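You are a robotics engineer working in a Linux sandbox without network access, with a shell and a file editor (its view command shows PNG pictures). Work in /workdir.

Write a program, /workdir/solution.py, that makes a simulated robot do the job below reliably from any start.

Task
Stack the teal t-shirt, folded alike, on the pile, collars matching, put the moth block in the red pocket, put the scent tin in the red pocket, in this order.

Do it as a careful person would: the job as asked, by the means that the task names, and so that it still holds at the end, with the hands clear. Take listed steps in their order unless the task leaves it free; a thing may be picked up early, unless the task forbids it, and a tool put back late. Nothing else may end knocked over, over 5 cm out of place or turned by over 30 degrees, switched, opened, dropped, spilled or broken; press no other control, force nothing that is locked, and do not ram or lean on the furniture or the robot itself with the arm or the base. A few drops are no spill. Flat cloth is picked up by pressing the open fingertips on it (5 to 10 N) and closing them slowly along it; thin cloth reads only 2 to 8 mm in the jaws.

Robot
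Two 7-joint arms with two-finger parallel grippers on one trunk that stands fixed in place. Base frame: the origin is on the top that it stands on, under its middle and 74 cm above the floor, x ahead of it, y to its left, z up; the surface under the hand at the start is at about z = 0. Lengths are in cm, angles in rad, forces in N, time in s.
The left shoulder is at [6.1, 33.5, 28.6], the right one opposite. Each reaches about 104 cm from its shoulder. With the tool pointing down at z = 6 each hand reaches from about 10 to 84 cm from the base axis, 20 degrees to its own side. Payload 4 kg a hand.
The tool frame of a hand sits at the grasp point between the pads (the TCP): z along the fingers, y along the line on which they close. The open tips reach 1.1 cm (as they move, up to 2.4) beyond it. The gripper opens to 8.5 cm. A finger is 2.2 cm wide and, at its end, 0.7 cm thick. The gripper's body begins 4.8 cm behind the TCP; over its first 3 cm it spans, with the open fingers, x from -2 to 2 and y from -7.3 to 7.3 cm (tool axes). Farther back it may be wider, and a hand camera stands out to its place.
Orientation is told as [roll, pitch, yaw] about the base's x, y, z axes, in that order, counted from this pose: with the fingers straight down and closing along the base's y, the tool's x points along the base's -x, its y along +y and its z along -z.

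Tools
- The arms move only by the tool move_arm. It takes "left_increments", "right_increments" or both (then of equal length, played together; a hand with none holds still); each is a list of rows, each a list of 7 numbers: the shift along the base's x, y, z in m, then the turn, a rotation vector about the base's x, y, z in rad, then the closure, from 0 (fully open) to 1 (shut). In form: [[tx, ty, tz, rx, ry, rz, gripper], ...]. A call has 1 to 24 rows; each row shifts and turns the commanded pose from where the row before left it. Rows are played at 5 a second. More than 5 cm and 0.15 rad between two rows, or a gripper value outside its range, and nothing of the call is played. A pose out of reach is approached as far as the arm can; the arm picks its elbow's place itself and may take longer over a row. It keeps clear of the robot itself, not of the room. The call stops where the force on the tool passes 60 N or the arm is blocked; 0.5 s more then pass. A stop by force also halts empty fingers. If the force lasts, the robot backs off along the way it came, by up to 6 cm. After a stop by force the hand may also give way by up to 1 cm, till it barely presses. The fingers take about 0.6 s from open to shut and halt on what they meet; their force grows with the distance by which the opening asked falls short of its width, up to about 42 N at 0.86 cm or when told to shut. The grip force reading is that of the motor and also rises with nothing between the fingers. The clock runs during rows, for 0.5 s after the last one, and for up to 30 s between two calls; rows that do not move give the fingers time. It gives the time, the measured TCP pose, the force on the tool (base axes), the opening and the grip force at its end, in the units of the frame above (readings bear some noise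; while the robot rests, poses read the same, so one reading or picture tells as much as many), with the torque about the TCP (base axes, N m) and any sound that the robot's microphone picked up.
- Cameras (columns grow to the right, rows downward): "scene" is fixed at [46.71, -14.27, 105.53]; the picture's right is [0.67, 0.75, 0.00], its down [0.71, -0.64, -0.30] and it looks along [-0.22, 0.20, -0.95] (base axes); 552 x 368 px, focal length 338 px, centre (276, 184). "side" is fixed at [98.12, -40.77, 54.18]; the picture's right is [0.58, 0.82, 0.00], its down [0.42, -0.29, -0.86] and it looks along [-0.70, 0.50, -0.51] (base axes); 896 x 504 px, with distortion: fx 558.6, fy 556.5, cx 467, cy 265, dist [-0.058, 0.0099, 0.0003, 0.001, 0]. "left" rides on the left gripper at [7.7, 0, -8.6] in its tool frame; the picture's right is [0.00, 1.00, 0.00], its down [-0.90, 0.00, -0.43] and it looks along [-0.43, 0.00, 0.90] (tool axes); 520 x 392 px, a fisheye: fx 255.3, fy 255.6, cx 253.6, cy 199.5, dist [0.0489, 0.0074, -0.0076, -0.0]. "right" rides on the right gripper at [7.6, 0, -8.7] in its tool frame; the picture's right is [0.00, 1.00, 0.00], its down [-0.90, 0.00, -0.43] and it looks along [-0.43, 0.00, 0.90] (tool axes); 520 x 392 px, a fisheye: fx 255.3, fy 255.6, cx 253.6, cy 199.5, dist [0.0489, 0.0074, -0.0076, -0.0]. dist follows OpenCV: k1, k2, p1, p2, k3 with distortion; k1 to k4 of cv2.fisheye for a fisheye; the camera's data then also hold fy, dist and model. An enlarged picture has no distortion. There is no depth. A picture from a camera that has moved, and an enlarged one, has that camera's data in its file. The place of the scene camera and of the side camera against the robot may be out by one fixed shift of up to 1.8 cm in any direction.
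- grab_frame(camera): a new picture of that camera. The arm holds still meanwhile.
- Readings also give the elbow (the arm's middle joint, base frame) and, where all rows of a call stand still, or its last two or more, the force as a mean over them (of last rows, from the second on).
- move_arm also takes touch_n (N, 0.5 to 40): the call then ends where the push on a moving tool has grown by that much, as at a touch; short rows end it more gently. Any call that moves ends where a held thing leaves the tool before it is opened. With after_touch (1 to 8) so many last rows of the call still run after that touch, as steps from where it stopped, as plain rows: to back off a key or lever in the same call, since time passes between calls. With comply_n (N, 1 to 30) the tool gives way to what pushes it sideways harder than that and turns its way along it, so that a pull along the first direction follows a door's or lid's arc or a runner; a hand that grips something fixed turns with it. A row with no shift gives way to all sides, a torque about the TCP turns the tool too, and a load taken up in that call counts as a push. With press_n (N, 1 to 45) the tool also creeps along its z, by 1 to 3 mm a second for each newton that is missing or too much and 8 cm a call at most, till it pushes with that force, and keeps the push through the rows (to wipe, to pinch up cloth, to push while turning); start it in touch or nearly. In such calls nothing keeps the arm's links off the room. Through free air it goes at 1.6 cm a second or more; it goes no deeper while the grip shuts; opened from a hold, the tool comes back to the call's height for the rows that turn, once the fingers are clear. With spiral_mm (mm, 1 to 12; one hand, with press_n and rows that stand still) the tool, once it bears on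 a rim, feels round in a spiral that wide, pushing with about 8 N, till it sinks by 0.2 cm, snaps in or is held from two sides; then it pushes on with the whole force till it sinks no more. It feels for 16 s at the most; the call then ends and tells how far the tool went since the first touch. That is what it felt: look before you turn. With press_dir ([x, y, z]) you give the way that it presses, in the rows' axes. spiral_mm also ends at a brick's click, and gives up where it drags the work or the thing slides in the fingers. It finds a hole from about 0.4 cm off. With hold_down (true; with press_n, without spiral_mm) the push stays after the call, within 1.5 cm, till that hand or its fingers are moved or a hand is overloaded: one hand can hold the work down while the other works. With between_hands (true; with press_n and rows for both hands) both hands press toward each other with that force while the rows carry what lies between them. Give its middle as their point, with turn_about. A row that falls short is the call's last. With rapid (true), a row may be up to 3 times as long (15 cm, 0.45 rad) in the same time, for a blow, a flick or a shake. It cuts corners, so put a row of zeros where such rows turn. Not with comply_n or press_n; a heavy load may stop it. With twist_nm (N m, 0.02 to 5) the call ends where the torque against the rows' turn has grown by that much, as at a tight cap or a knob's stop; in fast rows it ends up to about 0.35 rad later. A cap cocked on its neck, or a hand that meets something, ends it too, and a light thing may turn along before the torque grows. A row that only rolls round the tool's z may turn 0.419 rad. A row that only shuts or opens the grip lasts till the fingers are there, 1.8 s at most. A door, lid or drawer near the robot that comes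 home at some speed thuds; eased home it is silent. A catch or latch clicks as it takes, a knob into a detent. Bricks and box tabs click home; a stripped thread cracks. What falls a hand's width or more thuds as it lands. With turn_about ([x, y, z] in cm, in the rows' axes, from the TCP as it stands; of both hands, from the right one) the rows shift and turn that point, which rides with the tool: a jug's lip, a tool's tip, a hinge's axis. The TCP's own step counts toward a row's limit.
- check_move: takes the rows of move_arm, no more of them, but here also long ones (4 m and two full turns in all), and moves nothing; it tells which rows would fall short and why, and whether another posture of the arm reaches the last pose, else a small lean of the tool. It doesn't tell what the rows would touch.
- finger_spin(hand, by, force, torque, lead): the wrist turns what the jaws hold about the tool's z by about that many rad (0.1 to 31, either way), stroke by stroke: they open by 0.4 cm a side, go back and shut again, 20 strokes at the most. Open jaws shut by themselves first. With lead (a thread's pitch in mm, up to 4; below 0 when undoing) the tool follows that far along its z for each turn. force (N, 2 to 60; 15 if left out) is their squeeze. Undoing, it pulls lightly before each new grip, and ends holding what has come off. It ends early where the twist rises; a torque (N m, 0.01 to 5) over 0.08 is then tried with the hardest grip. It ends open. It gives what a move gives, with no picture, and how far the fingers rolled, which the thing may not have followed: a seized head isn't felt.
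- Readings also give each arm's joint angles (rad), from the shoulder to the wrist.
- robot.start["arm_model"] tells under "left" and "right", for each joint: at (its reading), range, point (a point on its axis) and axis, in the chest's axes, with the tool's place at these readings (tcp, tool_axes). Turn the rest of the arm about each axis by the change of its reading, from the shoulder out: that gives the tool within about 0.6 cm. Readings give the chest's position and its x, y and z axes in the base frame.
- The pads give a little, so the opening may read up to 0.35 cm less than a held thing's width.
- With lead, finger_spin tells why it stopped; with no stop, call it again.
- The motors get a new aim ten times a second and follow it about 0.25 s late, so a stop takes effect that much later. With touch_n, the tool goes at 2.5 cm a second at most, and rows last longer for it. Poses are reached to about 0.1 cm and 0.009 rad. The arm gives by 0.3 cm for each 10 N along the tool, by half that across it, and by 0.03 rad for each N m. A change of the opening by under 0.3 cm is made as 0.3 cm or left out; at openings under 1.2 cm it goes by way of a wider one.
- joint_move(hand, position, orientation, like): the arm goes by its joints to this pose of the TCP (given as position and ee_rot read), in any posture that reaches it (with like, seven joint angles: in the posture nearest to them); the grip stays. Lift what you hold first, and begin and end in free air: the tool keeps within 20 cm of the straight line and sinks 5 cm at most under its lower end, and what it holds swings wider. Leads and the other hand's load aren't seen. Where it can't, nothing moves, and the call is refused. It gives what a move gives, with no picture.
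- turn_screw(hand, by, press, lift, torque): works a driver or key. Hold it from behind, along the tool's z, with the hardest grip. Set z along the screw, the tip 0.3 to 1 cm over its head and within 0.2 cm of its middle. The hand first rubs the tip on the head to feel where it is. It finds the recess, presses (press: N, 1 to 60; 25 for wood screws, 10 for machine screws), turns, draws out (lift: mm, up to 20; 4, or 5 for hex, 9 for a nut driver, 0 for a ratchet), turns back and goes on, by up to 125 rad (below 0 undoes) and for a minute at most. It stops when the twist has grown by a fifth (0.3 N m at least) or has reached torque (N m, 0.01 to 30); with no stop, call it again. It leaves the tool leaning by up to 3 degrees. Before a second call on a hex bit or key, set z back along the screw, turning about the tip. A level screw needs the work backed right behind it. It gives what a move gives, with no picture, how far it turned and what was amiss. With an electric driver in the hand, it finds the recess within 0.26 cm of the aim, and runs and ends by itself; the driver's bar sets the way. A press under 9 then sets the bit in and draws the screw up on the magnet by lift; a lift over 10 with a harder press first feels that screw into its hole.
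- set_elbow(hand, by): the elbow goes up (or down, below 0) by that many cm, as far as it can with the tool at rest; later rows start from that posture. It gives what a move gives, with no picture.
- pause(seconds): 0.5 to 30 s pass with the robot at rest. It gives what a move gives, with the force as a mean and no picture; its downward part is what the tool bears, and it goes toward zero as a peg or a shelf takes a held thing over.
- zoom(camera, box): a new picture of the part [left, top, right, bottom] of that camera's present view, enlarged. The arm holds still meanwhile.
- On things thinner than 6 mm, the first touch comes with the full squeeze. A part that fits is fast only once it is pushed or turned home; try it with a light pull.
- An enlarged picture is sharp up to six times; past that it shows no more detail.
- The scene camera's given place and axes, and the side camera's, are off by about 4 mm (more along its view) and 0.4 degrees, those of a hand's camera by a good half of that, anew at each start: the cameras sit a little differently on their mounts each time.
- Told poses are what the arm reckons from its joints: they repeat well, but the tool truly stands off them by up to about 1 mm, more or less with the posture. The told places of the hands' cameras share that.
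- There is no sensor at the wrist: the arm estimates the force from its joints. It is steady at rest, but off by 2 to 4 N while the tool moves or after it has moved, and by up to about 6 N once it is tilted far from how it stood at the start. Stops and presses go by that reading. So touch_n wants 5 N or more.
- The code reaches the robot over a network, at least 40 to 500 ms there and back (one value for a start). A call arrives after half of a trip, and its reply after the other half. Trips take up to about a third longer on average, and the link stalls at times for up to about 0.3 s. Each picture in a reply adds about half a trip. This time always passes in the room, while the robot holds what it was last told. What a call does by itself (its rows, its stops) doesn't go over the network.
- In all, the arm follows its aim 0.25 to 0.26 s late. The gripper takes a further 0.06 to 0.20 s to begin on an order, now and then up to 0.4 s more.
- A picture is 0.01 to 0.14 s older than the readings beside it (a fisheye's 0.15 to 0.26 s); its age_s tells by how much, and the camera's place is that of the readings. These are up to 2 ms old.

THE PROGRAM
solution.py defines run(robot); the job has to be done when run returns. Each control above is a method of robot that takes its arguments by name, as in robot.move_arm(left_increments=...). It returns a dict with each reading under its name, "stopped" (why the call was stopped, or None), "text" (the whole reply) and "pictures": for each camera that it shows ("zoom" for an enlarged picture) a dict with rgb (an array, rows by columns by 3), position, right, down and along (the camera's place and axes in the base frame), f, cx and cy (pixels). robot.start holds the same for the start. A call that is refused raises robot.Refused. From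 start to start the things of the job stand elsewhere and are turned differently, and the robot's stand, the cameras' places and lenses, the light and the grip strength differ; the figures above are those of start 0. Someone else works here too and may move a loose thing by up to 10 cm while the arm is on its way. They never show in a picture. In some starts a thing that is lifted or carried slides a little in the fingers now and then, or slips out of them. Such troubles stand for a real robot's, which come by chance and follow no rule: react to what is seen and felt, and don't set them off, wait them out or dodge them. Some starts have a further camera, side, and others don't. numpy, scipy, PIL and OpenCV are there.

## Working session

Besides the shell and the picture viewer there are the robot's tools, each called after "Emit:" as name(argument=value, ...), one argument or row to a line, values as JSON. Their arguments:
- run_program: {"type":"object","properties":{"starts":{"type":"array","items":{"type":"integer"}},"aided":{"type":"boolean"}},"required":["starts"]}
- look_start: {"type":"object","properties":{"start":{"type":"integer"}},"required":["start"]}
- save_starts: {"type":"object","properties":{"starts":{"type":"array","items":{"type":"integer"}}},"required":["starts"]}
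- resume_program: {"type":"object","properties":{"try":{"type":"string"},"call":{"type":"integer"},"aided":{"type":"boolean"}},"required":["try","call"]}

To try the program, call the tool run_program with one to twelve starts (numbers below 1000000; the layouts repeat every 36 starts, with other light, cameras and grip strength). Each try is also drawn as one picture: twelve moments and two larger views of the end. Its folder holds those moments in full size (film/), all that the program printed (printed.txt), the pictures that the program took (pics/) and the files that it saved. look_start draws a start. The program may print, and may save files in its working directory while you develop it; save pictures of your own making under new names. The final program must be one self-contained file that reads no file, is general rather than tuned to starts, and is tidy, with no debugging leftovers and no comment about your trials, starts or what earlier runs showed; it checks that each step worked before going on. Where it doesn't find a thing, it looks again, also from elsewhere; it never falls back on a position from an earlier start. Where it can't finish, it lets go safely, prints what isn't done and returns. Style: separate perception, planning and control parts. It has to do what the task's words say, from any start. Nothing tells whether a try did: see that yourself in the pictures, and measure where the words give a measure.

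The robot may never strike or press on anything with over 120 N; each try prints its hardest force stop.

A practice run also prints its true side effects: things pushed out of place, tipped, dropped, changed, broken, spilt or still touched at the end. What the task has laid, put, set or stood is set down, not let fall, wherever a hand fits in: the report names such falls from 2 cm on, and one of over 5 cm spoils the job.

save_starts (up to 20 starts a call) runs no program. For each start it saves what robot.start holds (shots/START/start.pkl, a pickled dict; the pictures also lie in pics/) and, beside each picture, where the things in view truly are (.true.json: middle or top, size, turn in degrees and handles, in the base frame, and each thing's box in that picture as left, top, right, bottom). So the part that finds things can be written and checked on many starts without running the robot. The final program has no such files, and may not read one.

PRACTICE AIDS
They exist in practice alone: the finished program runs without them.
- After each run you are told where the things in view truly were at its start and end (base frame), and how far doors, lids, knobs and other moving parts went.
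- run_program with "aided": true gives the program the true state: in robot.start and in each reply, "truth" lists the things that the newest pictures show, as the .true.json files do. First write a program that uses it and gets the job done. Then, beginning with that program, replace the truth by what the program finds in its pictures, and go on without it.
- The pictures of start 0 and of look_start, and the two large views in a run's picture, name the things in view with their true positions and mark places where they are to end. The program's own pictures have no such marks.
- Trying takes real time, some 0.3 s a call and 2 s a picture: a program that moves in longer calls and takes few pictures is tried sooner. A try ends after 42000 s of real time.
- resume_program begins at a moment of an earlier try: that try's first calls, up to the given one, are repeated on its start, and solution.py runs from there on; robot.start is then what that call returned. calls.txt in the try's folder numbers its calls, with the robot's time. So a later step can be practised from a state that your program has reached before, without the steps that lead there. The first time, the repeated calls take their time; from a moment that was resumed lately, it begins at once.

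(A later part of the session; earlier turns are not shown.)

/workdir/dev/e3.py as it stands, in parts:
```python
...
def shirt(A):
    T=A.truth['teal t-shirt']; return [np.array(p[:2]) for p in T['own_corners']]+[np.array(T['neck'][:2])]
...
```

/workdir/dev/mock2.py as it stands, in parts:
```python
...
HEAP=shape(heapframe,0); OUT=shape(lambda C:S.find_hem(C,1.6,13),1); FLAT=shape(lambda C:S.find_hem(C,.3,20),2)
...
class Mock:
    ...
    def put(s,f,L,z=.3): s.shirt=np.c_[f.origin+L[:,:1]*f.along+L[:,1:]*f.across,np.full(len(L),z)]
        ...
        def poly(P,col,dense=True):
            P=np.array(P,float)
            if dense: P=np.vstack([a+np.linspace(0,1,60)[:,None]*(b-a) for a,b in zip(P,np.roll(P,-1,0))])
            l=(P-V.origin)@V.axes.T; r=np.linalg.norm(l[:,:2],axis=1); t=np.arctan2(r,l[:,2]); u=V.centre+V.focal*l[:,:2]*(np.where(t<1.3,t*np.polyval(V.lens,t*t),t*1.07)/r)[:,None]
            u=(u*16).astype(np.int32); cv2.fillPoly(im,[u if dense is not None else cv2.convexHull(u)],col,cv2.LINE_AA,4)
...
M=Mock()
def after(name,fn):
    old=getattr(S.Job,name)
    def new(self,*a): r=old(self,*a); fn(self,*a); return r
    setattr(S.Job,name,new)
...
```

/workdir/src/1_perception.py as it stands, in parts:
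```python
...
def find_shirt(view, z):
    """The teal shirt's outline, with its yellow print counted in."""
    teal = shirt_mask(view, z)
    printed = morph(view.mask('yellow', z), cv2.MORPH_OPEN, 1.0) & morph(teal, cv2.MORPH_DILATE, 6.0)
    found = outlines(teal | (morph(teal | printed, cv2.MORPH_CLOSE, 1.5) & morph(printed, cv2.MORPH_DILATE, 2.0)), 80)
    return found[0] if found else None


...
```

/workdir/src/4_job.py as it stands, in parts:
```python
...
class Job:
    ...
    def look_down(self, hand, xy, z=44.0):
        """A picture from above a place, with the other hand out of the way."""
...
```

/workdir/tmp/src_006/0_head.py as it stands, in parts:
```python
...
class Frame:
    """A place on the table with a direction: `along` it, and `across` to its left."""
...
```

```bash
cd /workdir && cat src/4_job.py
```

```text
# -------------------------------------------------------------------------------- the job

class Job:
    """Looks, decides what comes next, has it done, and looks again."""

    LOOKOUTS = ((31, -28), (50, -35), (28, -52), (24, -12), (48, -12), (50, -56))

    def __init__(self, robot):
        self.arms = Arms(robot)
        self.table = self.pile = self.pocket = None
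        self.shirt_at = np.array([44.0, 32.0])
        self.flat = None
        self.is_untouched, self.is_spread = True, False
        self.has_seemed_moved = False
        self.places = {}

    def park(self, hand, out=36):
        rest = look_pose(hand, (38, SIDE[hand] * out), 36.0)
        if self.arms.miss({hand: rest}) > 12:
            self.arms.swing(hand, rest)

    def look_down(self, hand, xy, z=44.0):
        """A picture from above a place, with the other hand out of the way."""
        self.arms.rise(12)
        self.park(OTHER[hand])
        if self.arms.width(hand) < FULL_GAP - 0.5:
            self.arms.follow({hand: self.arms.pose(hand).moved(rise=1.0, gap=FULL_GAP)})
        self.arms.swing(hand, look_pose(hand, xy, z))
        return self.arms.look(hand)

    # the scene

    def on_table(self, point):
        return point[0] < self.table.far and self.pile.distance(point) > 2 and self.pocket.distance(point) > 1

    def survey(self):
        views = []
        for lookout in self.LOOKOUTS:
            views.append(self.look_down('right', lookout))
            self.pocket = find_pocket(views[-1])
            self.pile = find_pile(views[-1])
            if self.pile and self.pocket:
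                break
        else:
            raise Trouble('the pile and the red pocket were not found')
        views.append(self.look_down('right', self.pile.at(0, 4), 38.0))
        self.update_tray(views[-1])
        far = find_table_edge(views[-1], 0)
        view = self.look_down('left', self.shirt_at)
        self.table = Table(max(far, find_table_edge(view, 0)), find_table_edge(view, 1), [])
        outline = find_shirt(view, 0.3)
        if outline is not None:
            self.shirt_at = outline.mean(0)
        for item in (BLOCK, TIN):
            found = (find_item(view, item, DISH_FLOOR, self.on_table) for view in views)
            self.places[item] = next((place for place in found if place), None) or self.locate(item)
        self.table.obstacles = self.obstacles()

    def update_tray(self, view):
        self.pocket = find_pocket(view) or self.pocket
        self.pile = find_pile(view) or self.pile
        if abs(self.pile.yaw - self.pocket.yaw) < 0.08:
            self.pile.yaw = self.pocket.yaw

    def obstacles(self):
        block, tin = (self.places[item].origin for item in (BLOCK, TIN))
        return [Frame((block + tin) / 2, angle(tin - block), *DISH_SIZE),
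                Frame(self.pocket.at(0, -TRAY_SIZE[1] / 2 + POCKET_SIZE[1] / 2 + 0.75), self.pocket.yaw, *TRAY_SIZE),
                Frame(SHOULDER['left'][:2], 0.0, 11, 11), Frame(np.array([2.0, 0.0]), 0.0, 11, 10)]

    # the shirt

    def see_shirt(self):
        """A view from right above the shirt, and its outline."""
        for spot in (None, None, (44, 30), (40, 0), (30, 40), None):
            aim = self.shirt_at if spot is None else np.array(spot, float)
            view = self.look_down('left', aim)
            outline = find_shirt(view, 0.3)
            if outline is not None:
                self.shirt_at = (outline.min(0) + outline.max(0)) / 2
                is_heap = np.ptp(outline, axis=0).max() < 32
                if view.sees_whole(outline, 0.3) and norm(self.shirt_at - aim) < (4 if is_heap else 12):
                    return view, outline
        raise Trouble('the teal t-shirt was not found')

    def take_cloth(self, pinches, outline, surface=0.0, hover=6.0):
        """Goes to both pinches, makes sure that the cloth has not been moved meanwhile, and takes it."""
        above = {hand: reaching(hand, pinch.pose.but(z=hover)) for hand, pinch in pinches.items()}
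        for hand, pose in above.items():
            crossing = np.clip(-SIDE[hand] * pose.xy[1] - 12, 0, 14)
            self.arms.swing(hand, reaching(hand, pose.moved([0, SIDE[hand] * crossing], 8.0)))
        self.arms.follow(above, counts=(3,))
        is_there = [still_there(self.arms.look(hand), outline, pinches[hand].pose.xy, surface + 0.3) for hand in HANDS]
        if not all(is_there) and not self.has_seemed_moved:
            self.has_seemed_moved = True
            raise Trouble('the shirt seems to have been moved')
        self.has_seemed_moved = False
        return self.arms.pinch(pinches, surface)

    def drop_at_end(self, hands):
        """Lets go of the shirt where it has been drawn to, and notes that it no longer lies as it did."""
        self.arms.release({hand: [self.arms.pose(hand).moved(rise=rise, gap=7.0) for rise in (0, 7)] for hand in hands})
        self.shirt_at = choose_lane(self.table) + [0, 22]
        self.flat, self.is_untouched, self.is_spread = None, False, len(hands) == 2

    def shake_out(self, outline):
        """Hangs the shirt from two corners (in a heap that is untouched, its cuffs) and lays it along the lane."""
        right, left = find_corners(outline, self.is_spread)
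        room = self.table.room(np.array([right.at(2), left.at(2)])).min()
        if norm(left.origin - right.origin) < 21 or room < 3.5:
            return self.fetch(plan_single_pinch(outline, self.table))
        held = self.take_cloth(plan_corner_pinches(right, left), outline, hover=10.0)
        span, z = (CUFF_SPAN, 36) if self.is_untouched else (min(stance(held)[2], 44), 46)
        self.arms.carry(plan_hoist(held, choose_lane(self.table), span, z))
        if not self.is_untouched:
            self.arms.stretch(44)
        self.hook('hoisted')
        self.arms.carry(plan_drag(self.arms.poses(), 1))
        self.drop_at_end(HANDS)

    def fetch(self, pinches):
        """Takes the shirt with one hand from where two have no room, feeling for how high it lies."""
        (hand, pinch), = pinches.items()
        self.park(OTHER[hand], 56)
        self.arms.swing(hand, reaching(hand, pinch.pose.but(z=14.0)))
        self.arms.follow({hand: pinch.pose}, touch_n=8)
        self.arms.pinch(pinches, max(self.arms.pose(hand).z - 0.5, 0.0))
        self.trail_out(hand)

    def trail_out(self, hand):
        self.park(OTHER[hand], 56)
        self.arms.carry(plan_trail(hand, self.arms.pose(hand), choose_lane(self.table)))
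        self.drop_at_end([hand])

    def turn_over(self, outline, hem):
        held = self.take_cloth(plan_hem_pinches(outline, hem), outline)
        self.arms.carry(plan_hoist(held, choose_lane(self.table) + [-3, 41], stance(held)[2] + 1, 46))
        self.arms.carry(plan_drag(self.arms.poses(), -1))
        self.drop_at_end(HANDS)

    def lay_flat(self, outline, hem):
        site = choose_folding_site(self.table)
        held = self.take_cloth(plan_hem_pinches(outline, hem), outline)
        lift, lay = plan_lay_flat(held, site)
        self.arms.carry(lift)
        self.hook('hem up')
        self.arms.carry(lay)
        self.arms.release({hand: sweeping(hand, pose, -site.along, 2.5) for hand, pose in self.arms.poses().items()})
        self.shirt_at = site.at(SHIRT_LENGTH / 2)
        self.flat = site

    def fold_side(self, outline, shirt, side, half_width):
        held = self.take_cloth(plan_side_pinches(outline, shirt, side), outline)
        self.arms.carry(plan_side_fold(held, shirt, side, half_width), step=3.5)
        now, way = self.arms.poses(), -side * shirt.across
        self.arms.release({'right': sweeping('right', now['right'], way, TUNE['corner_sweep']),
                           'left': drawing('left', now['left'], way) if TUNE['sleeve_turn'][side > 0] else sweeping('left', now['left'], way, TUNE['sleeve_sweep'])})

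    def stack(self, outline, strip):
        self.hook('strip')
        self.update_tray(self.look_down('right', self.pile.at(0, 4), 38.0))
        held = self.take_cloth(plan_shoulder_pinches(outline, strip), outline, surface=0.4)
        lift = plan_strip_lift(held, strip)
        self.arms.carry(lift[:1], step=4.0)
        self.arms.carry(lift[1:], step=4.0)
        over_pile = plan_stacking(held, strip, self.pile)[0]
        self.arms.carry([over_pile, over_pile], step=4.0, counts=(1, 2))
        self.hook('hanging')
        self.follow_pocket(find_pocket_by_end(self.arms.look('right'), self.pocket.yaw))
        stops = plan_stacking(held, strip, self.pile)
        self.arms.carry(stops[:4], step=3.0)
        self.hook('turning')
        self.arms.carry(stops[4:], step=3.0)
        self.hook('laid')
        now = self.arms.poses()
        ways = {hand: -unit(self.pile.yaw - side * SLANT) for hand, side in SIDE.items()}
        self.arms.release({hand: sweeping(hand, now[hand], ways[hand], 2.5) for hand in HANDS})
        self.shirt_at, self.flat, self.is_untouched, self.is_spread = self.pile.origin, None, False, False

    def pat_down(self):
        self.hook('stacked')
        self.park('left')
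        pats = plan_pats(self.pile)
        self.arms.swing('right', pats[0].moved(rise=4.0))
        self.arms.follow(*({'right': pose} for pose in pats))
        self.hook('patted')

    def take_off_pile(self):
        self.fetch({'right': plan_plain_pinch('right', self.pile.at(-6.5, -6), self.pile.yaw, self.pile.across)})

    def follow_pocket(self, pocket):
        """If the pocket has plainly been moved, the pile on the same tray has gone with it."""
        if pocket and 2.5 < norm(pocket.origin - self.pocket.origin) < 14:
            self.pile = replace(self.pile, origin=pocket.at(*self.pocket.local(self.pile.origin)), yaw=pocket.yaw)
            self.pocket = pocket

    def put_shirt_down(self):
        """After a mishap: puts the cloth back where it was taken if that is near, else trails it out."""
        arms = self.arms
        holding = [hand for hand in HANDS if arms.holds_cloth(hand)]
        if holding and arms.miss({hand: arms.pinched[hand] for hand in holding}) < 20:
            arms.follow({hand: arms.pinched[hand].moved(rise=0.5) for hand in holding})
        elif len(holding) == 1:
            self.trail_out(holding[0])
        arms.let_go()

    def hook(self, name):
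        pass

    def advance_shirt(self):
        """Does the step that the shirt's present shape calls for; true once it has been stacked."""
        view, outline = self.see_shirt()
        goal = self.pile.width + TUNE['goal']
        shirt = self.flat and find_hem(outline, self.flat.yaw, 21)
        if shirt and shirt.length > SHIRT_LENGTH - 4:
            if shirt.width > 29 and print_area(view, outline, 0.3) > 15:
                self.turn_over(outline, shirt)
                return False
            if shirt.width > 29:
                self.flat = shirt
                self.fold_side(outline, shirt, -1, goal / 2 - 0.2)
                return False
            if shirt.width > goal + 3.5 and self.flat.width:
                body = replace(self.flat, origin=shirt.at(0, (shirt.width - self.flat.width) / 2))
                folded = shirt.width - self.flat.width / 2
                self.fold_side(outline, body, 1, goal / 2 + (goal / 2 - folded) / 2)
                return False
            strip = find_hem(outline, shirt.yaw, 36)
            if strip and abs(strip.width - goal) < 3.5:
                self.stack(outline, strip)
                return True
        for yaw in (1.6, 1.2, 0.8, 0.4, 0.0, -0.4, -0.8, -1.2, -1.6):
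            hem = find_hem(outline, yaw, 13)
            if hem and 28 < hem.width < 35:
                self.lay_flat(outline, hem)
                return False
        self.shake_out(outline)
        return False

    def stack_shirt(self):
        is_in_trouble = False
        for _ in range(20):
            try:
                if is_in_trouble:
                    self.put_shirt_down()
                    is_in_trouble = False
                if self.advance_shirt():
                    self.pat_down()
                    fault = find_fault(self.look_down('right', self.pile.origin, 34.0), self.pile)
                    if not fault:
                        return
                    print(f'Folding the t-shirt again: {fault}.')
                    self.take_off_pile()
            except Trouble as trouble:
                print(f'Trying again: {trouble}.')
                is_in_trouble = True
        raise Trouble('the t-shirt could not be folded neatly')

    # the block and the tin

    def locate(self, item):
        known = self.places.get(item)
        for spot in ([] if known is None else [known.origin + [4, 0]]) + list(self.LOOKOUTS):
            place = find_item(self.look_down('right', spot, 36.0), item, DISH_FLOOR, self.on_table)
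            if place:
                return place
        raise Trouble(f'the {item.name} was not found')

    def pick(self, item):
        """Hovers over the item till it is seen right under the hand, then takes it."""
        arms = self.arms
        for _ in range(4):
            grasp = plan_grasp(item, self.places[item], DISH_FLOOR)
            hover = reaching('right', grasp.moved(-9 * grasp.lean, 9.0))
            arms.swing('right', hover)
            place = find_item(arms.look('right'), item, DISH_FLOOR, self.on_table)
            is_under = place and norm(place.origin - grasp.xy) < 2.5
            self.places[item] = place or self.locate(item)
            if is_under:
                break
        else:
            raise Trouble(f'the {item.name} does not keep its place')
        grasp = plan_grasp(item, place, DISH_FLOOR)
        arms.follow({'right': grasp.moved(-3.5 * grasp.lean, 3.5)})
        arms.follow({'right': grasp}, touch_n=10)
        if arms.miss({'right': grasp}) > 0.6:
            raise Trouble(f'the fingers did not get round the {item.name}')
        arms.follow({'right': grasp.but(gap=item.length - 0.75)}, counts=(3,))
        self.check_held(item)
        return grasp.but(gap=item.length - 0.75)

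    def check_held(self, item):
        if abs(self.arms.width('right') - item.length) > 0.5:
            raise Trouble(f'the {item.name} is not in the hand')

    def see_pocket(self):
        """The items that lie in the pocket, with their places."""
        view = self.look_down('right', self.pocket.origin, 26.0)
        self.pocket = find_pocket(view) or self.pocket
        places = {item: find_item(view, item, POCKET_FLOOR, lambda point: self.pocket.distance(point) < 0)
                  for item in (BLOCK, TIN)}
        return {item: place for item, place in places.items() if place}

    def stow(self, item):
        arms = self.arms
        for _ in range(5):
            stowed = self.see_pocket()
            if item in stowed:
                return
            try:
                held = self.pick(item)
                station = choose_station(self.pocket, stowed.values())
                way, down = plan_delivery(held, DISH_FLOOR, self.pocket, self.pile, station)
                arms.follow(*({'right': pose} for pose in way), step=3.5)
                self.check_held(item)
                arms.follow({'right': down}, touch_n=9)
                if arms.miss({'right': down}) > 1.6:
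                    raise Trouble(f'the {item.name} did not get into the pocket')
                opened = arms.pose('right').but(gap=item.length + 1.5)
                arms.follow({'right': opened}, {'right': opened.moved(-6 * opened.lean, 6.0)}, counts=(3,))
            except Trouble as trouble:
                print(f'Trying again: {trouble}.')
                arms.let_go()
        raise Trouble(f'the {item.name} was not seen in the pocket')


def run(robot):
    job = Job(robot)
    steps = [('finding the things', job.survey),
             ('stacking the teal t-shirt on the pile', job.stack_shirt),
             ('putting the moth block in the red pocket', lambda: job.stow(BLOCK)),
             ('putting the scent tin in the red pocket', lambda: job.stow(TIN))]
    for index, (_, step) in enumerate(steps):
        try:
            step()
        except (Trouble, robot.Refused) as trouble:
            print(f'Stopped: {trouble}. Not done: {"; ".join(name for name, _ in steps[index:])}.')
            job.arms.let_go()
            return
    print('Done.')
```

```bash
cd /workdir && cat dev/v7.py && cat dev/mock*.py | head -330 && cat dev/mockall.sh && ls dev
```

```text
VARIANTS = {
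 0: dict(hem_slack=0.2, press=8.5),
 1: dict(hem_slack=0.2, cup=0.3, press=8.5, corner_sweep=4.0),
 3: dict(cup=0.3, corner_sweep=4.0),
 5: dict(hem_slack=-0.8, press=8.5, inset=0.9),
 7: dict(cup=0.3, press=8.5, inset=0.9, sleeve_turn=(0.5, 0)),
 9: dict(hem_slack=0.2, corner_sweep=4.0, inset=0.9),
 10: dict(hem_slack=0.2, cup=0.3, sleeve_turn=(0.5, 0), goal=0.0),
 11: dict(corner_sweep=4.0, press=8.5, goal=0.0, hem_slack=-0.8, cup=0.3),
 12: dict(corner_sweep=4.0, press=8.5, bite=2.5),
 15: dict(hem_slack=0.2, cup=0.55, inset=0.9, goal=0.0),
 16: dict(hem_slack=-0.8, corner_sweep=4.0, cup=0.3, press=8.5, inset=0.9),
 18: dict(hem_slack=0.2, press=8.5, sleeve_sweep=3.5, redo=True),
}
"""Kinematic dry run: catches coding errors before a costly try."""
import sys,pickle,json,glob,os,numpy as np
from scipy.spatial.transform import Rotation as Rot
class Mock:
    class Refused(Exception): pass
    def __init__(s,n):
        s.start=pickle.load(open(f'/workdir/shots/{n}/start.pkl','rb')); T={}
        for f in glob.glob(f'/workdir/shots/{n}/pics/*.true.json'):
            for t in json.load(open(f))['things']: T[t['name']]=t
        s.T=T; s.start['truth']=list(T.values()); s.s=dict(s.start); s.s['text']=''
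    def fix(s,h):
        R=Rot.from_euler('xyz',s.s[h+'_ee_rot']); p=s.s[h+'_position']; az=np.arctan2(p[1]-(33.5 if h=='left' else -33.5),p[0]-6)
        d=R.apply([0,0,-1]); t=np.arccos(np.clip(-d[2],-1,1)); lean=d[:2]/np.sinc(t/np.pi); x=(Rot.from_rotvec([lean[1],-lean[0],0]).inv()*R).apply([-1,0,0])
        j=(np.arctan2(x[1],x[0])-az)*(-1 if h=='left' else 1); q=list(s.s[h+'_joint angles']); q[6]=q[6]+(j-q[6]+np.pi)%(2*np.pi)-np.pi; s.s[h+'_joint angles']=q
        if abs(q[6])>2.8: print('   MOCK j7',h,q[6])
    def joint_move(s,hand,position,orientation,like=None):
        s.s=dict(s.s); s.s[hand+'_position']=position; s.s[hand+'_ee_rot']=orientation; s.s[hand+'_joint angles']=like; s.fix(hand); return s.s
    def move_arm(s,**k):
        s.s=dict(s.s); big=3 if k.get('rapid') else 1
        for h in('left','right'):
            rows=k.get(h+'_increments',[]); assert len(rows)<=24
            for r in rows:
                assert np.linalg.norm(r[:3])<=.05*big and np.linalg.norm(r[3:6])<=.15*big and 0<=r[6]<=1,r
                s.s[h+'_position']=list(np.array(s.s[h+'_position'])+np.array(r[:3])*100); s.s[h+'_ee_rot']=list((Rot.from_rotvec(r[3:6])*Rot.from_euler('xyz',s.s[h+'_ee_rot'])).as_euler('xyz')); s.fix(h)
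        s.s['clock']+=.5+.2*max(len(k.get(h+'_increments',[])) for h in('left','right')); return s.s
    def grab_frame(s,camera): return dict(s.s,truth=list(s.T.values()),pictures=s.start['pictures'])
"""Offline stand-in: arm kinematics, flat-shaded pictures and a scripted shirt."""
import sys,os,pickle,json,glob,numpy as np,cv2
sys.path[:0]=['/workdir','/workdir/dev']
from kin import Arm,R0; import data
from scipy.spatial.transform import Rotation as Rot
n=int(sys.argv[1]); d=f'/workdir/tmp/dry_start{n}'; os.makedirs(d,exist_ok=True); os.chdir(d)
import solution as S
def shape(f,k):
    s=[x for x in data.snaps('/workdir/runs/004_start8') if 'left' in x[0]][k]; C=S.find_shirt(S.View(data.pic(s[0])),.3); return f(C).local(C)
def heapframe(C): a,b=S.find_corners(C,False); return S.Frame(a.origin,S.angle(b.origin-a.origin))
HEAP=shape(heapframe,0); OUT=shape(lambda C:S.find_hem(C,1.6,13),1); FLAT=shape(lambda C:S.find_hem(C,.3,20),2)
def seg(p,q,a,b):
    t=np.linspace(0,1,12)[:,None]; return np.linalg.norm((p+t*(q-p))[:,None]-(a+t*(b-a))[None],axis=2).min()
class Mock:
    class Refused(Exception): pass
    def __init__(s):
        s.start=pickle.load(open(f'/workdir/shots/{n}/start.pkl','rb')); s.T=T=data.truth(n); s.s=dict(s.start,text='',stopped=None); s.worst={}
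        s.arm={h:Arm(s.start,h) for h in S.HANDS}
        for a in s.arm.values(): a.rng[2]=[-1e-3,1e-3]
        s.q={h:np.array(s.start[h+'_joint angles']) for h in S.HANDS}; s.fresh={h:True for h in S.HANDS}
        t=np.array(T['teal t-shirt']['own_corners'])[:,:2]; f=S.Frame(t[2],S.angle(t[3]-t[2])); f.origin=f.at(-1.6); s.put(f,HEAP)
        s.left=T['teal t-shirt']['centre'][1]+16; s.far=61.2 if n in(9,14,16) else 71.3
        if 'red pocket' in T: p=T['red pocket']; s.pocket=S.Frame(np.array(p['top'][:2]),np.radians(p['yaw']-90))
        else: s.pocket=S.Frame(np.array([53.,-28]),0.)
        s.items={i:S.Frame(np.array(T[i.name]['centre'][:2]),np.radians(T[i.name]['yaw']+90)) for i in(S.BLOCK,S.TIN)}; s.held=None
        s.left=max(s.left,s.pocket.origin[1]+66)
    def put(s,f,L,z=.3): s.shirt=np.c_[f.origin+L[:,:1]*f.along+L[:,1:]*f.across,np.full(len(L),z)]
    def warn(s,key,val,msg):
        import inspect; w=[f.function for f in inspect.stack(0) if f.function in('survey','fetch','trail_out','turn_over','shake_out','lay_flat','fold_side','stack','stow','see_shirt','stack_shirt')][0]
        k=(w,key)
        if val>s.worst.get(k,(-1e9,))[0]: s.worst[k]=(val,msg)
    def set(s,h,p,R,q0):
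        q0=np.array(q0,float); q0[2]=0; q,ep,er=s.arm[h].ik(np.array(p),R,q0,150); s.q[h]=q
        if ep>.5 or er>.05: s.warn(h+' short',ep+10*er,f'{np.round(p)} {ep:.1f} {er:.2f} q{q.round(1)}')
        if abs(q[6])>2.85: s.warn(h+' j7',abs(q[6]),f'{q[6]:.2f}')
        s.s[h+'_position']=list(p); s.s[h+'_ee_rot']=list(R.as_euler('xyz')); s.s[h+'_joint angles']=list(q)
    def caps(s,h):
        x,R,P,A=s.arm[h].fk(s.q[h]); sh=S.SHOULDER[h]; g=3.0+.27*s.s[h+'_grip_width']
        return dict(base=(sh*[1,1,0],sh,4.7),upper=(sh,P[3],4.7),fore=(P[3],P[5],4.5),wrist=(P[5],x-R[:,2]*13,4.4),knuckle=(x-R[:,2]*6.5-R[:,1]*g,x-R[:,2]*6.5+R[:,1]*g,2),cam=(x+R@[7.7,0,-8.6],x+R@[7.7,0,-12],2.6))
    def clear(s):
        if any(s.fresh.values()): return
        L,Rr=s.caps('left'),s.caps('right'); M=dict(mast=(np.array([2,0,0.]),np.array([2,0,100.]),2))
        own=lambda C:({k:C[k] for k in('wrist','knuckle','cam')},{k:C[k] for k in('base','upper')})
        for nm,(A,B) in dict(arms=(L,Rr),lmast=(L,M),rmast=(Rr,M),lown=own(L),rown=own(Rr)).items():
            c,w=min((seg(a[0],a[1],b[0],b[1])-a[2]-b[2],(i,j)) for i,a in A.items() for j,b in B.items())
            if c<3: s.warn(nm,-c,f"{c:.1f} {w} L{np.round(s.s['left_position'])} R{np.round(s.s['right_position'])}")
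    def joint_move(s,hand,position,orientation,like):
        s.s=dict(s.s); s.fresh[hand]=False; s.set(hand,position,Rot.from_euler('xyz',orientation),like); s.clear(); return s.s
    def move_arm(s,**k):
        s.s=dict(s.s); H=[h for h in S.HANDS if h+'_increments' in k]; N=len(k[H[0]+'_increments']); assert N<=24
        for i in range(N):
            for h in H:
                r=k[h+'_increments'][i]; assert np.linalg.norm(r[:3])<=.05 and np.linalg.norm(r[3:6])<=.15 and 0<=r[6]<=1,r
                p=np.array(s.s[h+'_position'])+np.array(r[:3])*100; R=Rot.from_rotvec(r[3:6])*Rot.from_euler('xyz',s.s[h+'_ee_rot'])
                if s.fresh[h]: s.s[h+'_position']=list(p)
                else: s.set(h,p,R,s.q[h])
                w=max(.3,8.5*(1-r[6]))
                if h=='right':
                    tip=(p+2.4*R.apply([0,0,-1])); hd=S.angle(R.apply([0,1,0]))
                    for it,f in s.items.items():
                        if s.held is None and np.linalg.norm(f.origin-tip[:2])<1 and tip[2]<2 and w<it.length: s.held=it
                    if s.held:
                        s.items[s.held]=S.Frame(tip[:2],hd)
                        if w>s.held.length: s.held=None
                        else: w=s.held.length
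                s.s[h+'_grip_width']=w
            if i%2==(N-1)%2: s.clear()
        s.s['clock']+=.5+.2*N; return s.s
    def zoom(s,camera,box): return dict(s.s,pictures=dict(zoom=s.start['pictures']['left']))
    def grab_frame(s,camera):
        if camera not in S.HANDS: return dict(s.s,pictures=s.start['pictures'])
        R=Rot.from_euler('xyz',s.s[camera+'_ee_rot']).as_matrix()@R0
        c=dict(s.start['pictures'][camera],position=s.s[camera+'_position']+R@[7.7,0,-8.6],right=R@[0,1,0],down=R@[-.902,0,-.431],along=R@[-.431,0,.902],rgb=np.full((392,520,3),(150,100,60),np.uint8))
        V=S.View(c); im=c['rgb']
        def poly(P,col,dense=True):
            P=np.array(P,float)
            if dense: P=np.vstack([a+np.linspace(0,1,60)[:,None]*(b-a) for a,b in zip(P,np.roll(P,-1,0))])
            l=(P-V.origin)@V.axes.T; r=np.linalg.norm(l[:,:2],axis=1); t=np.arctan2(r,l[:,2]); u=V.centre+V.focal*l[:,:2]*(np.where(t<1.3,t*np.polyval(V.lens,t*t),t*1.07)/r)[:,None]
            u=(u*16).astype(np.int32); cv2.fillPoly(im,[u if dense is not None else cv2.convexHull(u)],col,cv2.LINE_AA,4)
        box=lambda f,a,b,z:[[*f.at(i*a/2,j*b/2),z] for i,j in((1,1),(1,-1),(-1,-1),(-1,1))]
        poly([[s.far,s.left,0],[s.far,s.left-128,0],[s.far-80,s.left-128,0],[s.far-80,s.left,0]],(200,200,200))
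        poly(box(S.Frame(s.pocket.at(0,-11.5),s.pocket.yaw),28,31,3.2),(180,137,97)); poly(box(s.pocket,26.8,6.8,3.6),(170,45,42)); poly(box(s.pocket,25.6,5.6,3.6),(180,137,97))
        poly(box(S.Frame(s.pocket.at(0,-15.25),s.pocket.yaw),21.8,18.1,4.2),(205,127,74))
        for it,f in s.items.items(): poly(S.solid_points(it,f,.4),(150,105,178) if it.is_round else (190,102,80),None)
        poly(s.shirt,(60,135,125),False)
        if s.s[camera+'_grip_width']>6:
            for x in(150,365): cv2.fillPoly(im,[np.array([[x-12,240],[x+12,240],[x+(x-257)*.6+45,392],[x+(x-257)*.6-45,392]],np.int32)],(25,25,25))
        return dict(s.s,pictures={camera:c})
M=Mock()
def after(name,fn):
    old=getattr(S.Job,name)
    def new(self,*a): r=old(self,*a); fn(self,*a); return r
    setattr(S.Job,name,new)
after('shake_out',lambda j,o:M.put(S.Frame(j.shirt_at+[4.5,-13.5],1.65),OUT))
after('lay_flat',lambda j,*a:M.put(j.flat,FLAT))
def folded(j,o,f,side,hw):
    L=f.local(M.shirt[:,:2]); L[:,1]=side*np.minimum(side*L[:,1],hw); M.put(f,L)
after('fold_side',folded)
after('stack',lambda j,*a:M.put(j.pile,np.array([[a*11,b*9] for a,b in((1,1),(1,-1),(-1,-1),(-1,1))]).repeat(1,0),5.8))
import io,contextlib; o=io.StringIO()
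with contextlib.redirect_stdout(o): S.run(M)
site=[l for l in open('log.txt') if l.startswith('SITE')]
print(n,o.getvalue().replace('\n',' | ')[-700:],site and site[0][5:-1],f"clock {M.s['clock']:.0f}")
for k,v in M.worst.items(): print('    ',k,v[1])
cd /workdir; (for i in ${@:-$(seq 0 19)}; do echo $i; done | xargs -P2 -I{} sh -c 'python3 dev/mock2.py {} > tmp/mock_{}.txt 2>&1'); for i in ${@:-$(seq 0 19)}; do cat tmp/mock_$i.txt; done | grep -v "'arms') [12]" | grep -v "mast') [23]" | grep -v -E "RuntimeWarn|dq\*=" | sed 's/misfits.*print 0.0 | //' | cut -c1-700
build.py
cam.py
data.py
dry3.py
e2.py
e3.py
ed.py
hems.py
kin.py
lib.py
mock.py
mock2.py
mockall.sh
pinchview.py
rep.py
runpics.py
sheet.py
t_items.py
t_per.py
tail.py
v5.py
v6.py
v7.py
```

```bash
cd /workdir && cat dev/tail.py dev/build.py dev/ed.py && cat > tmp/e10.py <<'EOF'
import sys; sys.path.insert(0,'/workdir/dev')
p='/workdir/src/4_job.py'; s=open(p).read()
s=s.replace("""            view = self.look_down('left', aim)
            outline = find_shirt(view, 0.3)
            if outline is not None:
                self.shirt_at = (outline""","""            view = self.look_down('left' if aim[1] > -10 else 'right', aim)
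            outline = find_shirt(view, 0.3)
            if outline is not None:
                self.shirt_at = (outline""")
s=s.replace("(None, None, (44, 30), (40, 0), (30, 40), None)","(None, None, (44, 30), (40, 0), (40, -30), (30, 40), None)")
open(p,'w').write(s)
p='/workdir/dev/mock2.py'; s=open(p).read()
s=s.replace("'see_shirt','stack_shirt')","'see_shirt','pat_down','put_shirt_down','stack_shirt')")
s=s.replace("        poly(s.shirt,(60,135,125),False)\n","""        poly(s.shirt,(60,135,125),False)
        if s.shirt[0,2]>5: poly(box(S.Frame(s.shirt[:,:2].mean(0),0.),7,7,5.8),(200,185,70))
""")
s=s.replace("after('lay_flat'","after('trail_out',lambda j,*a:M.put(S.Frame(j.shirt_at+[2,-18],1.5),HEAP))\nafter('lay_flat'")
s=s.replace("np.array([[a*11,b*9] for a,b in((1,1),(1,-1),(-1,-1),(-1,1))]).repeat(1,0)","np.vstack([a+np.linspace(0,1,30)[:,None]*(b-a) for a,b in zip(BOX,np.roll(BOX,-1,0))])")
s=s.replace("M=Mock()","M=Mock(); BOX=np.array([[a*11.,b*9] for a,b in((1,1),(1,-1),(-1,-1),(-1,1))])")
open(p,'w').write(s)
EOF
python3 tmp/e10.py && python3 dev/build.py dev dev/v7.py && bash dev/mockall.sh 0 1 3 5 7 9 10 11 12 15 16 18 | cut -c1-260 | head -70
```

```text
# ============================ development only ============================
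import os as _os, time as _time, traceback as _tb, inspect as _inspect
VARIANTS = {}
#VARIANTS#
_START = int(_os.getcwd().split('start')[-1].split('_')[0])
TUNE.update(VARIANTS.get(_START, {}))
_LOG = open('log.txt', 'w')
def _log(*a): print(*a, file=_LOG, flush=True)
class _Spy:
    def __init__(s, robot): s.r = robot; s.start = robot.start; s.Refused = robot.Refused; s.n = 0; s.t0 = _time.time(); s.clock = robot.start['clock']; s.pics = 0; s.job = None
    def __getattr__(s, name):
        def call(**kw):
            s.n += 1; t = _time.time()
            if t - s.t0 > TUNE.get('cap', 5200): raise RuntimeError('time cap')
            who = [f.function for f in _inspect.stack(0)[1:9] if f.function not in ('follow', 'run', '_run', '<lambda>', 'advance_shirt', 'stack_shirt', '<module>')][:3]
            try: r = getattr(s.r, name)(**kw)
            except s.Refused as e:
                _log(f'#{s.n} {name} {who} REFUSED {e}'); raise
            head = f"#{s.n} [{_time.time()-s.t0:.0f}s] {'<'.join(who)} {name} real {_time.time()-t:.0f}"
            if name in ('grab_frame', 'zoom'):
                T = {x['name']: x for x in r.get('truth') or []}
                _log(head, kw, {k: {a: b for a, b in v.items() if a in ('centre', 'own_corners', 'neck', 'top_z', 'lies_open', 'yaw', 'corners')} for k, v in T.items() if k[:4] in ('teal', 'moth', 'scen')})
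                return r
            if 'clock' in r:
                line = ''
                for h in HANDS:
                    if kw.get('hand') == h or h + '_increments' in kw:
                        line += f" | {h[0]} {np.round(r[h+'_position'],1).tolist()} w {r[h+'_grip_width']} g {r[h+'_gripper_force']} F {r[h+'_ft_force']} q {np.round(r[h+'_joint angles'],1).tolist()}".replace(', ', ' ')
                _log(head, f"sim {r['clock']-s.clock:.1f}", 'STOP ' + str(r['stopped']) if r['stopped'] else '', line); s.clock = r['clock']
                for l in r['text'].split('\n'):
                    if l and not l.startswith(('clock', 'left_', 'right_', 'chest')) and 'joints allow' not in l: _log('    !', l[:300])
            return r
        return call
def _save(name, view, z):
    cv2.imwrite(name + '.png', (view.map(z)[..., ::-1] * 205).clip(0, 255).astype(np.uint8))
_see = Job.see_shirt
def _see_shirt(self):
    view, outline = _see(self); self.k = getattr(self, 'k', 0) + 1; _save(f'shirt{self.k}', view, 0.3)
    h = self.flat and find_hem(outline, self.flat.yaw, 21)
    _log('SHIRT', self.k, h, h and side_edges(outline, h, 2, 41)[::12, 1:].round(1).T.tolist()); return view, outline
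Job.see_shirt = _see_shirt
def _shot(self, name):
    r = self.arms.robot; cam = 'side' if 'side' in r.start['pictures'] else 'scene'
    cv2.imwrite(f'{name}_side.png', r.grab_frame(camera=cam)['pictures'][cam]['rgb'][..., ::-1])
def _zoom(self, name, hand, point, half):
    v = self.arms.look(hand); u = v.pixels(point); box = [int(max(0, u[0] - half)), int(max(0, u[1] - half)), int(min(520, u[0] + half)), int(min(392, u[1] + half))]
    cv2.imwrite(name + '_zoom.png', self.arms.robot.zoom(camera=hand, box=box)['pictures']['zoom']['rgb'][..., ::-1]); return v
def _low_look(self, name):
    p = self.pile; self.arms.swing('right', reaching('right', Pose(p.at(-12, -12), 14.0, p.yaw + 0.8, 0.9 * unit(p.yaw + 0.8), FULL_GAP)))
    _zoom(self, name + '_low', 'right', np.r_[p.origin, PILE_TOP], 150)
def _top_look(self, name):
    self.look_down('right', self.pile.origin, 34.0); v = _zoom(self, name, 'right', np.r_[self.pile.origin, PILE_TOP], 115); _save(name, v, PILE_TOP + 1)
    o = find_shirt(v, 6.2); l = self.pile.local(o); _log('MISFITS', name, self.pile, (np.array([-l[:, 0].min() - 12.1, l[:, 0].max() - 11.1, -l[:, 1].min() - 9.6, l[:, 1].max() - 9.6]).round(1), round(area(o)), find_fault(v, self.pile)))
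def _hook(self, name):
    _log('HOOK', name); a = self.arms
    drop = TUNE.get('drop')
    if drop and drop[0] == name:
        TUNE['drop'] = None; a.follow({drop[1]: a.pose(drop[1]).moved(rise=0.3, gap=4.0)}, counts=(3,)); raise Trouble('dropped on purpose')
    if name == 'strip': _zoom(self, name, 'left', np.r_[self.shirt_at, 0], 130)
    if name in ('hanging', 'turning', 'laid') or name == 'hoisted' and not self.is_untouched: _shot(self, name + str(getattr(self, 'k', '') if name == 'hoisted' else ''))
    if name == 'stacked': _top_look(self, name)
    if name == 'patted':
        _top_look(self, name); _low_look(self, name)
        if TUNE.pop('redo', None): self.take_off_pile(); raise Trouble('redo on purpose')
Job.hook = _hook
_site = choose_folding_site
def choose_folding_site(table):
    s = _site(table); _log('SITE', s.origin, round(s.yaw, 2), 'far', round(table.far), 'left', round(table.left)); return s
_run = run
def run(robot):
    _log('TUNE', TUNE)
    try: _run(_Spy(robot))
    except Exception:
        _log(_tb.format_exc()); print(_tb.format_exc()[-600:])
"""build.py final | dev [variants.py]"""
import sys,glob
s=''.join(open(f).read() for f in sorted(glob.glob('/workdir/src/[0-9]_*.py')))
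if sys.argv[1]=='dev': s+=open('/workdir/dev/tail.py').read().replace('#VARIANTS#',open(sys.argv[2]).read() if len(sys.argv)>2 else '')
open('/workdir/solution.py','w').write(s)
def sub(p,a,b):
    p='/workdir/'+p; s=open(p).read(); assert s.count(a)>=1,(p,a); open(p,'w').write(s.replace(a,b))
def between(p,a,b,new):
    p='/workdir/'+p; s=open(p).read(); i=s.index(a); j=s.index(b,i); open(p,'w').write(s[:i]+new+s[j:])
0 Done. |  [26. 18.] 0.1 far 71 left 62 clock 105
     ('pat_down', 'right j7') 2.86
1 Done. |  [23.  4.] 0.3 far 71 left 55 clock 103
3 Done. |  [24.  0.] 0.3 far 71 left 47 clock 106
5 Done. |  [24.  0.] 0.3 far 71 left 58 clock 106
7 Done. |  [26.  4.] 0.2 far 71 left 53 clock 104
     ('stack', 'left j7') -2.85
9 Done. |  [20.  4.] 0.6 far 61 left 55 clock 104
10 Done. |  [26. 18.] 0.0 far 71 left 66 clock 104
11 Done. |  [24.  2.] 0.2 far 71 left 44 clock 106
12 Done. |  [24.  0.] 0.3 far 71 left 57 clock 108
     ('shake_out', 'arms') 3.0 ('upper', 'fore') L[48. 45. 12.] R[29. 37. 12.]
15 Done. |  [24.  1.] 0.3 far 71 left 47 clock 104
16 Done. |  [20.  8.] 0.6 far 61 left 57 clock 106
     ('stack', 'left j7') -2.96
18 Trying again: redo on purpose. | Done. |  [24.  0.] 0.3 far 71 left 48 clock 233
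     ('shake_out', 'arms') 0.9 ('knuckle', 'fore') L[45.  4. 46.] R[49. -7. 20.]
     ('stack', 'left j7') -2.88
```

```bash
cd /workdir && rm -rf tmp/src_007 && cp -r src tmp/src_007
```

```text
(no output)
```

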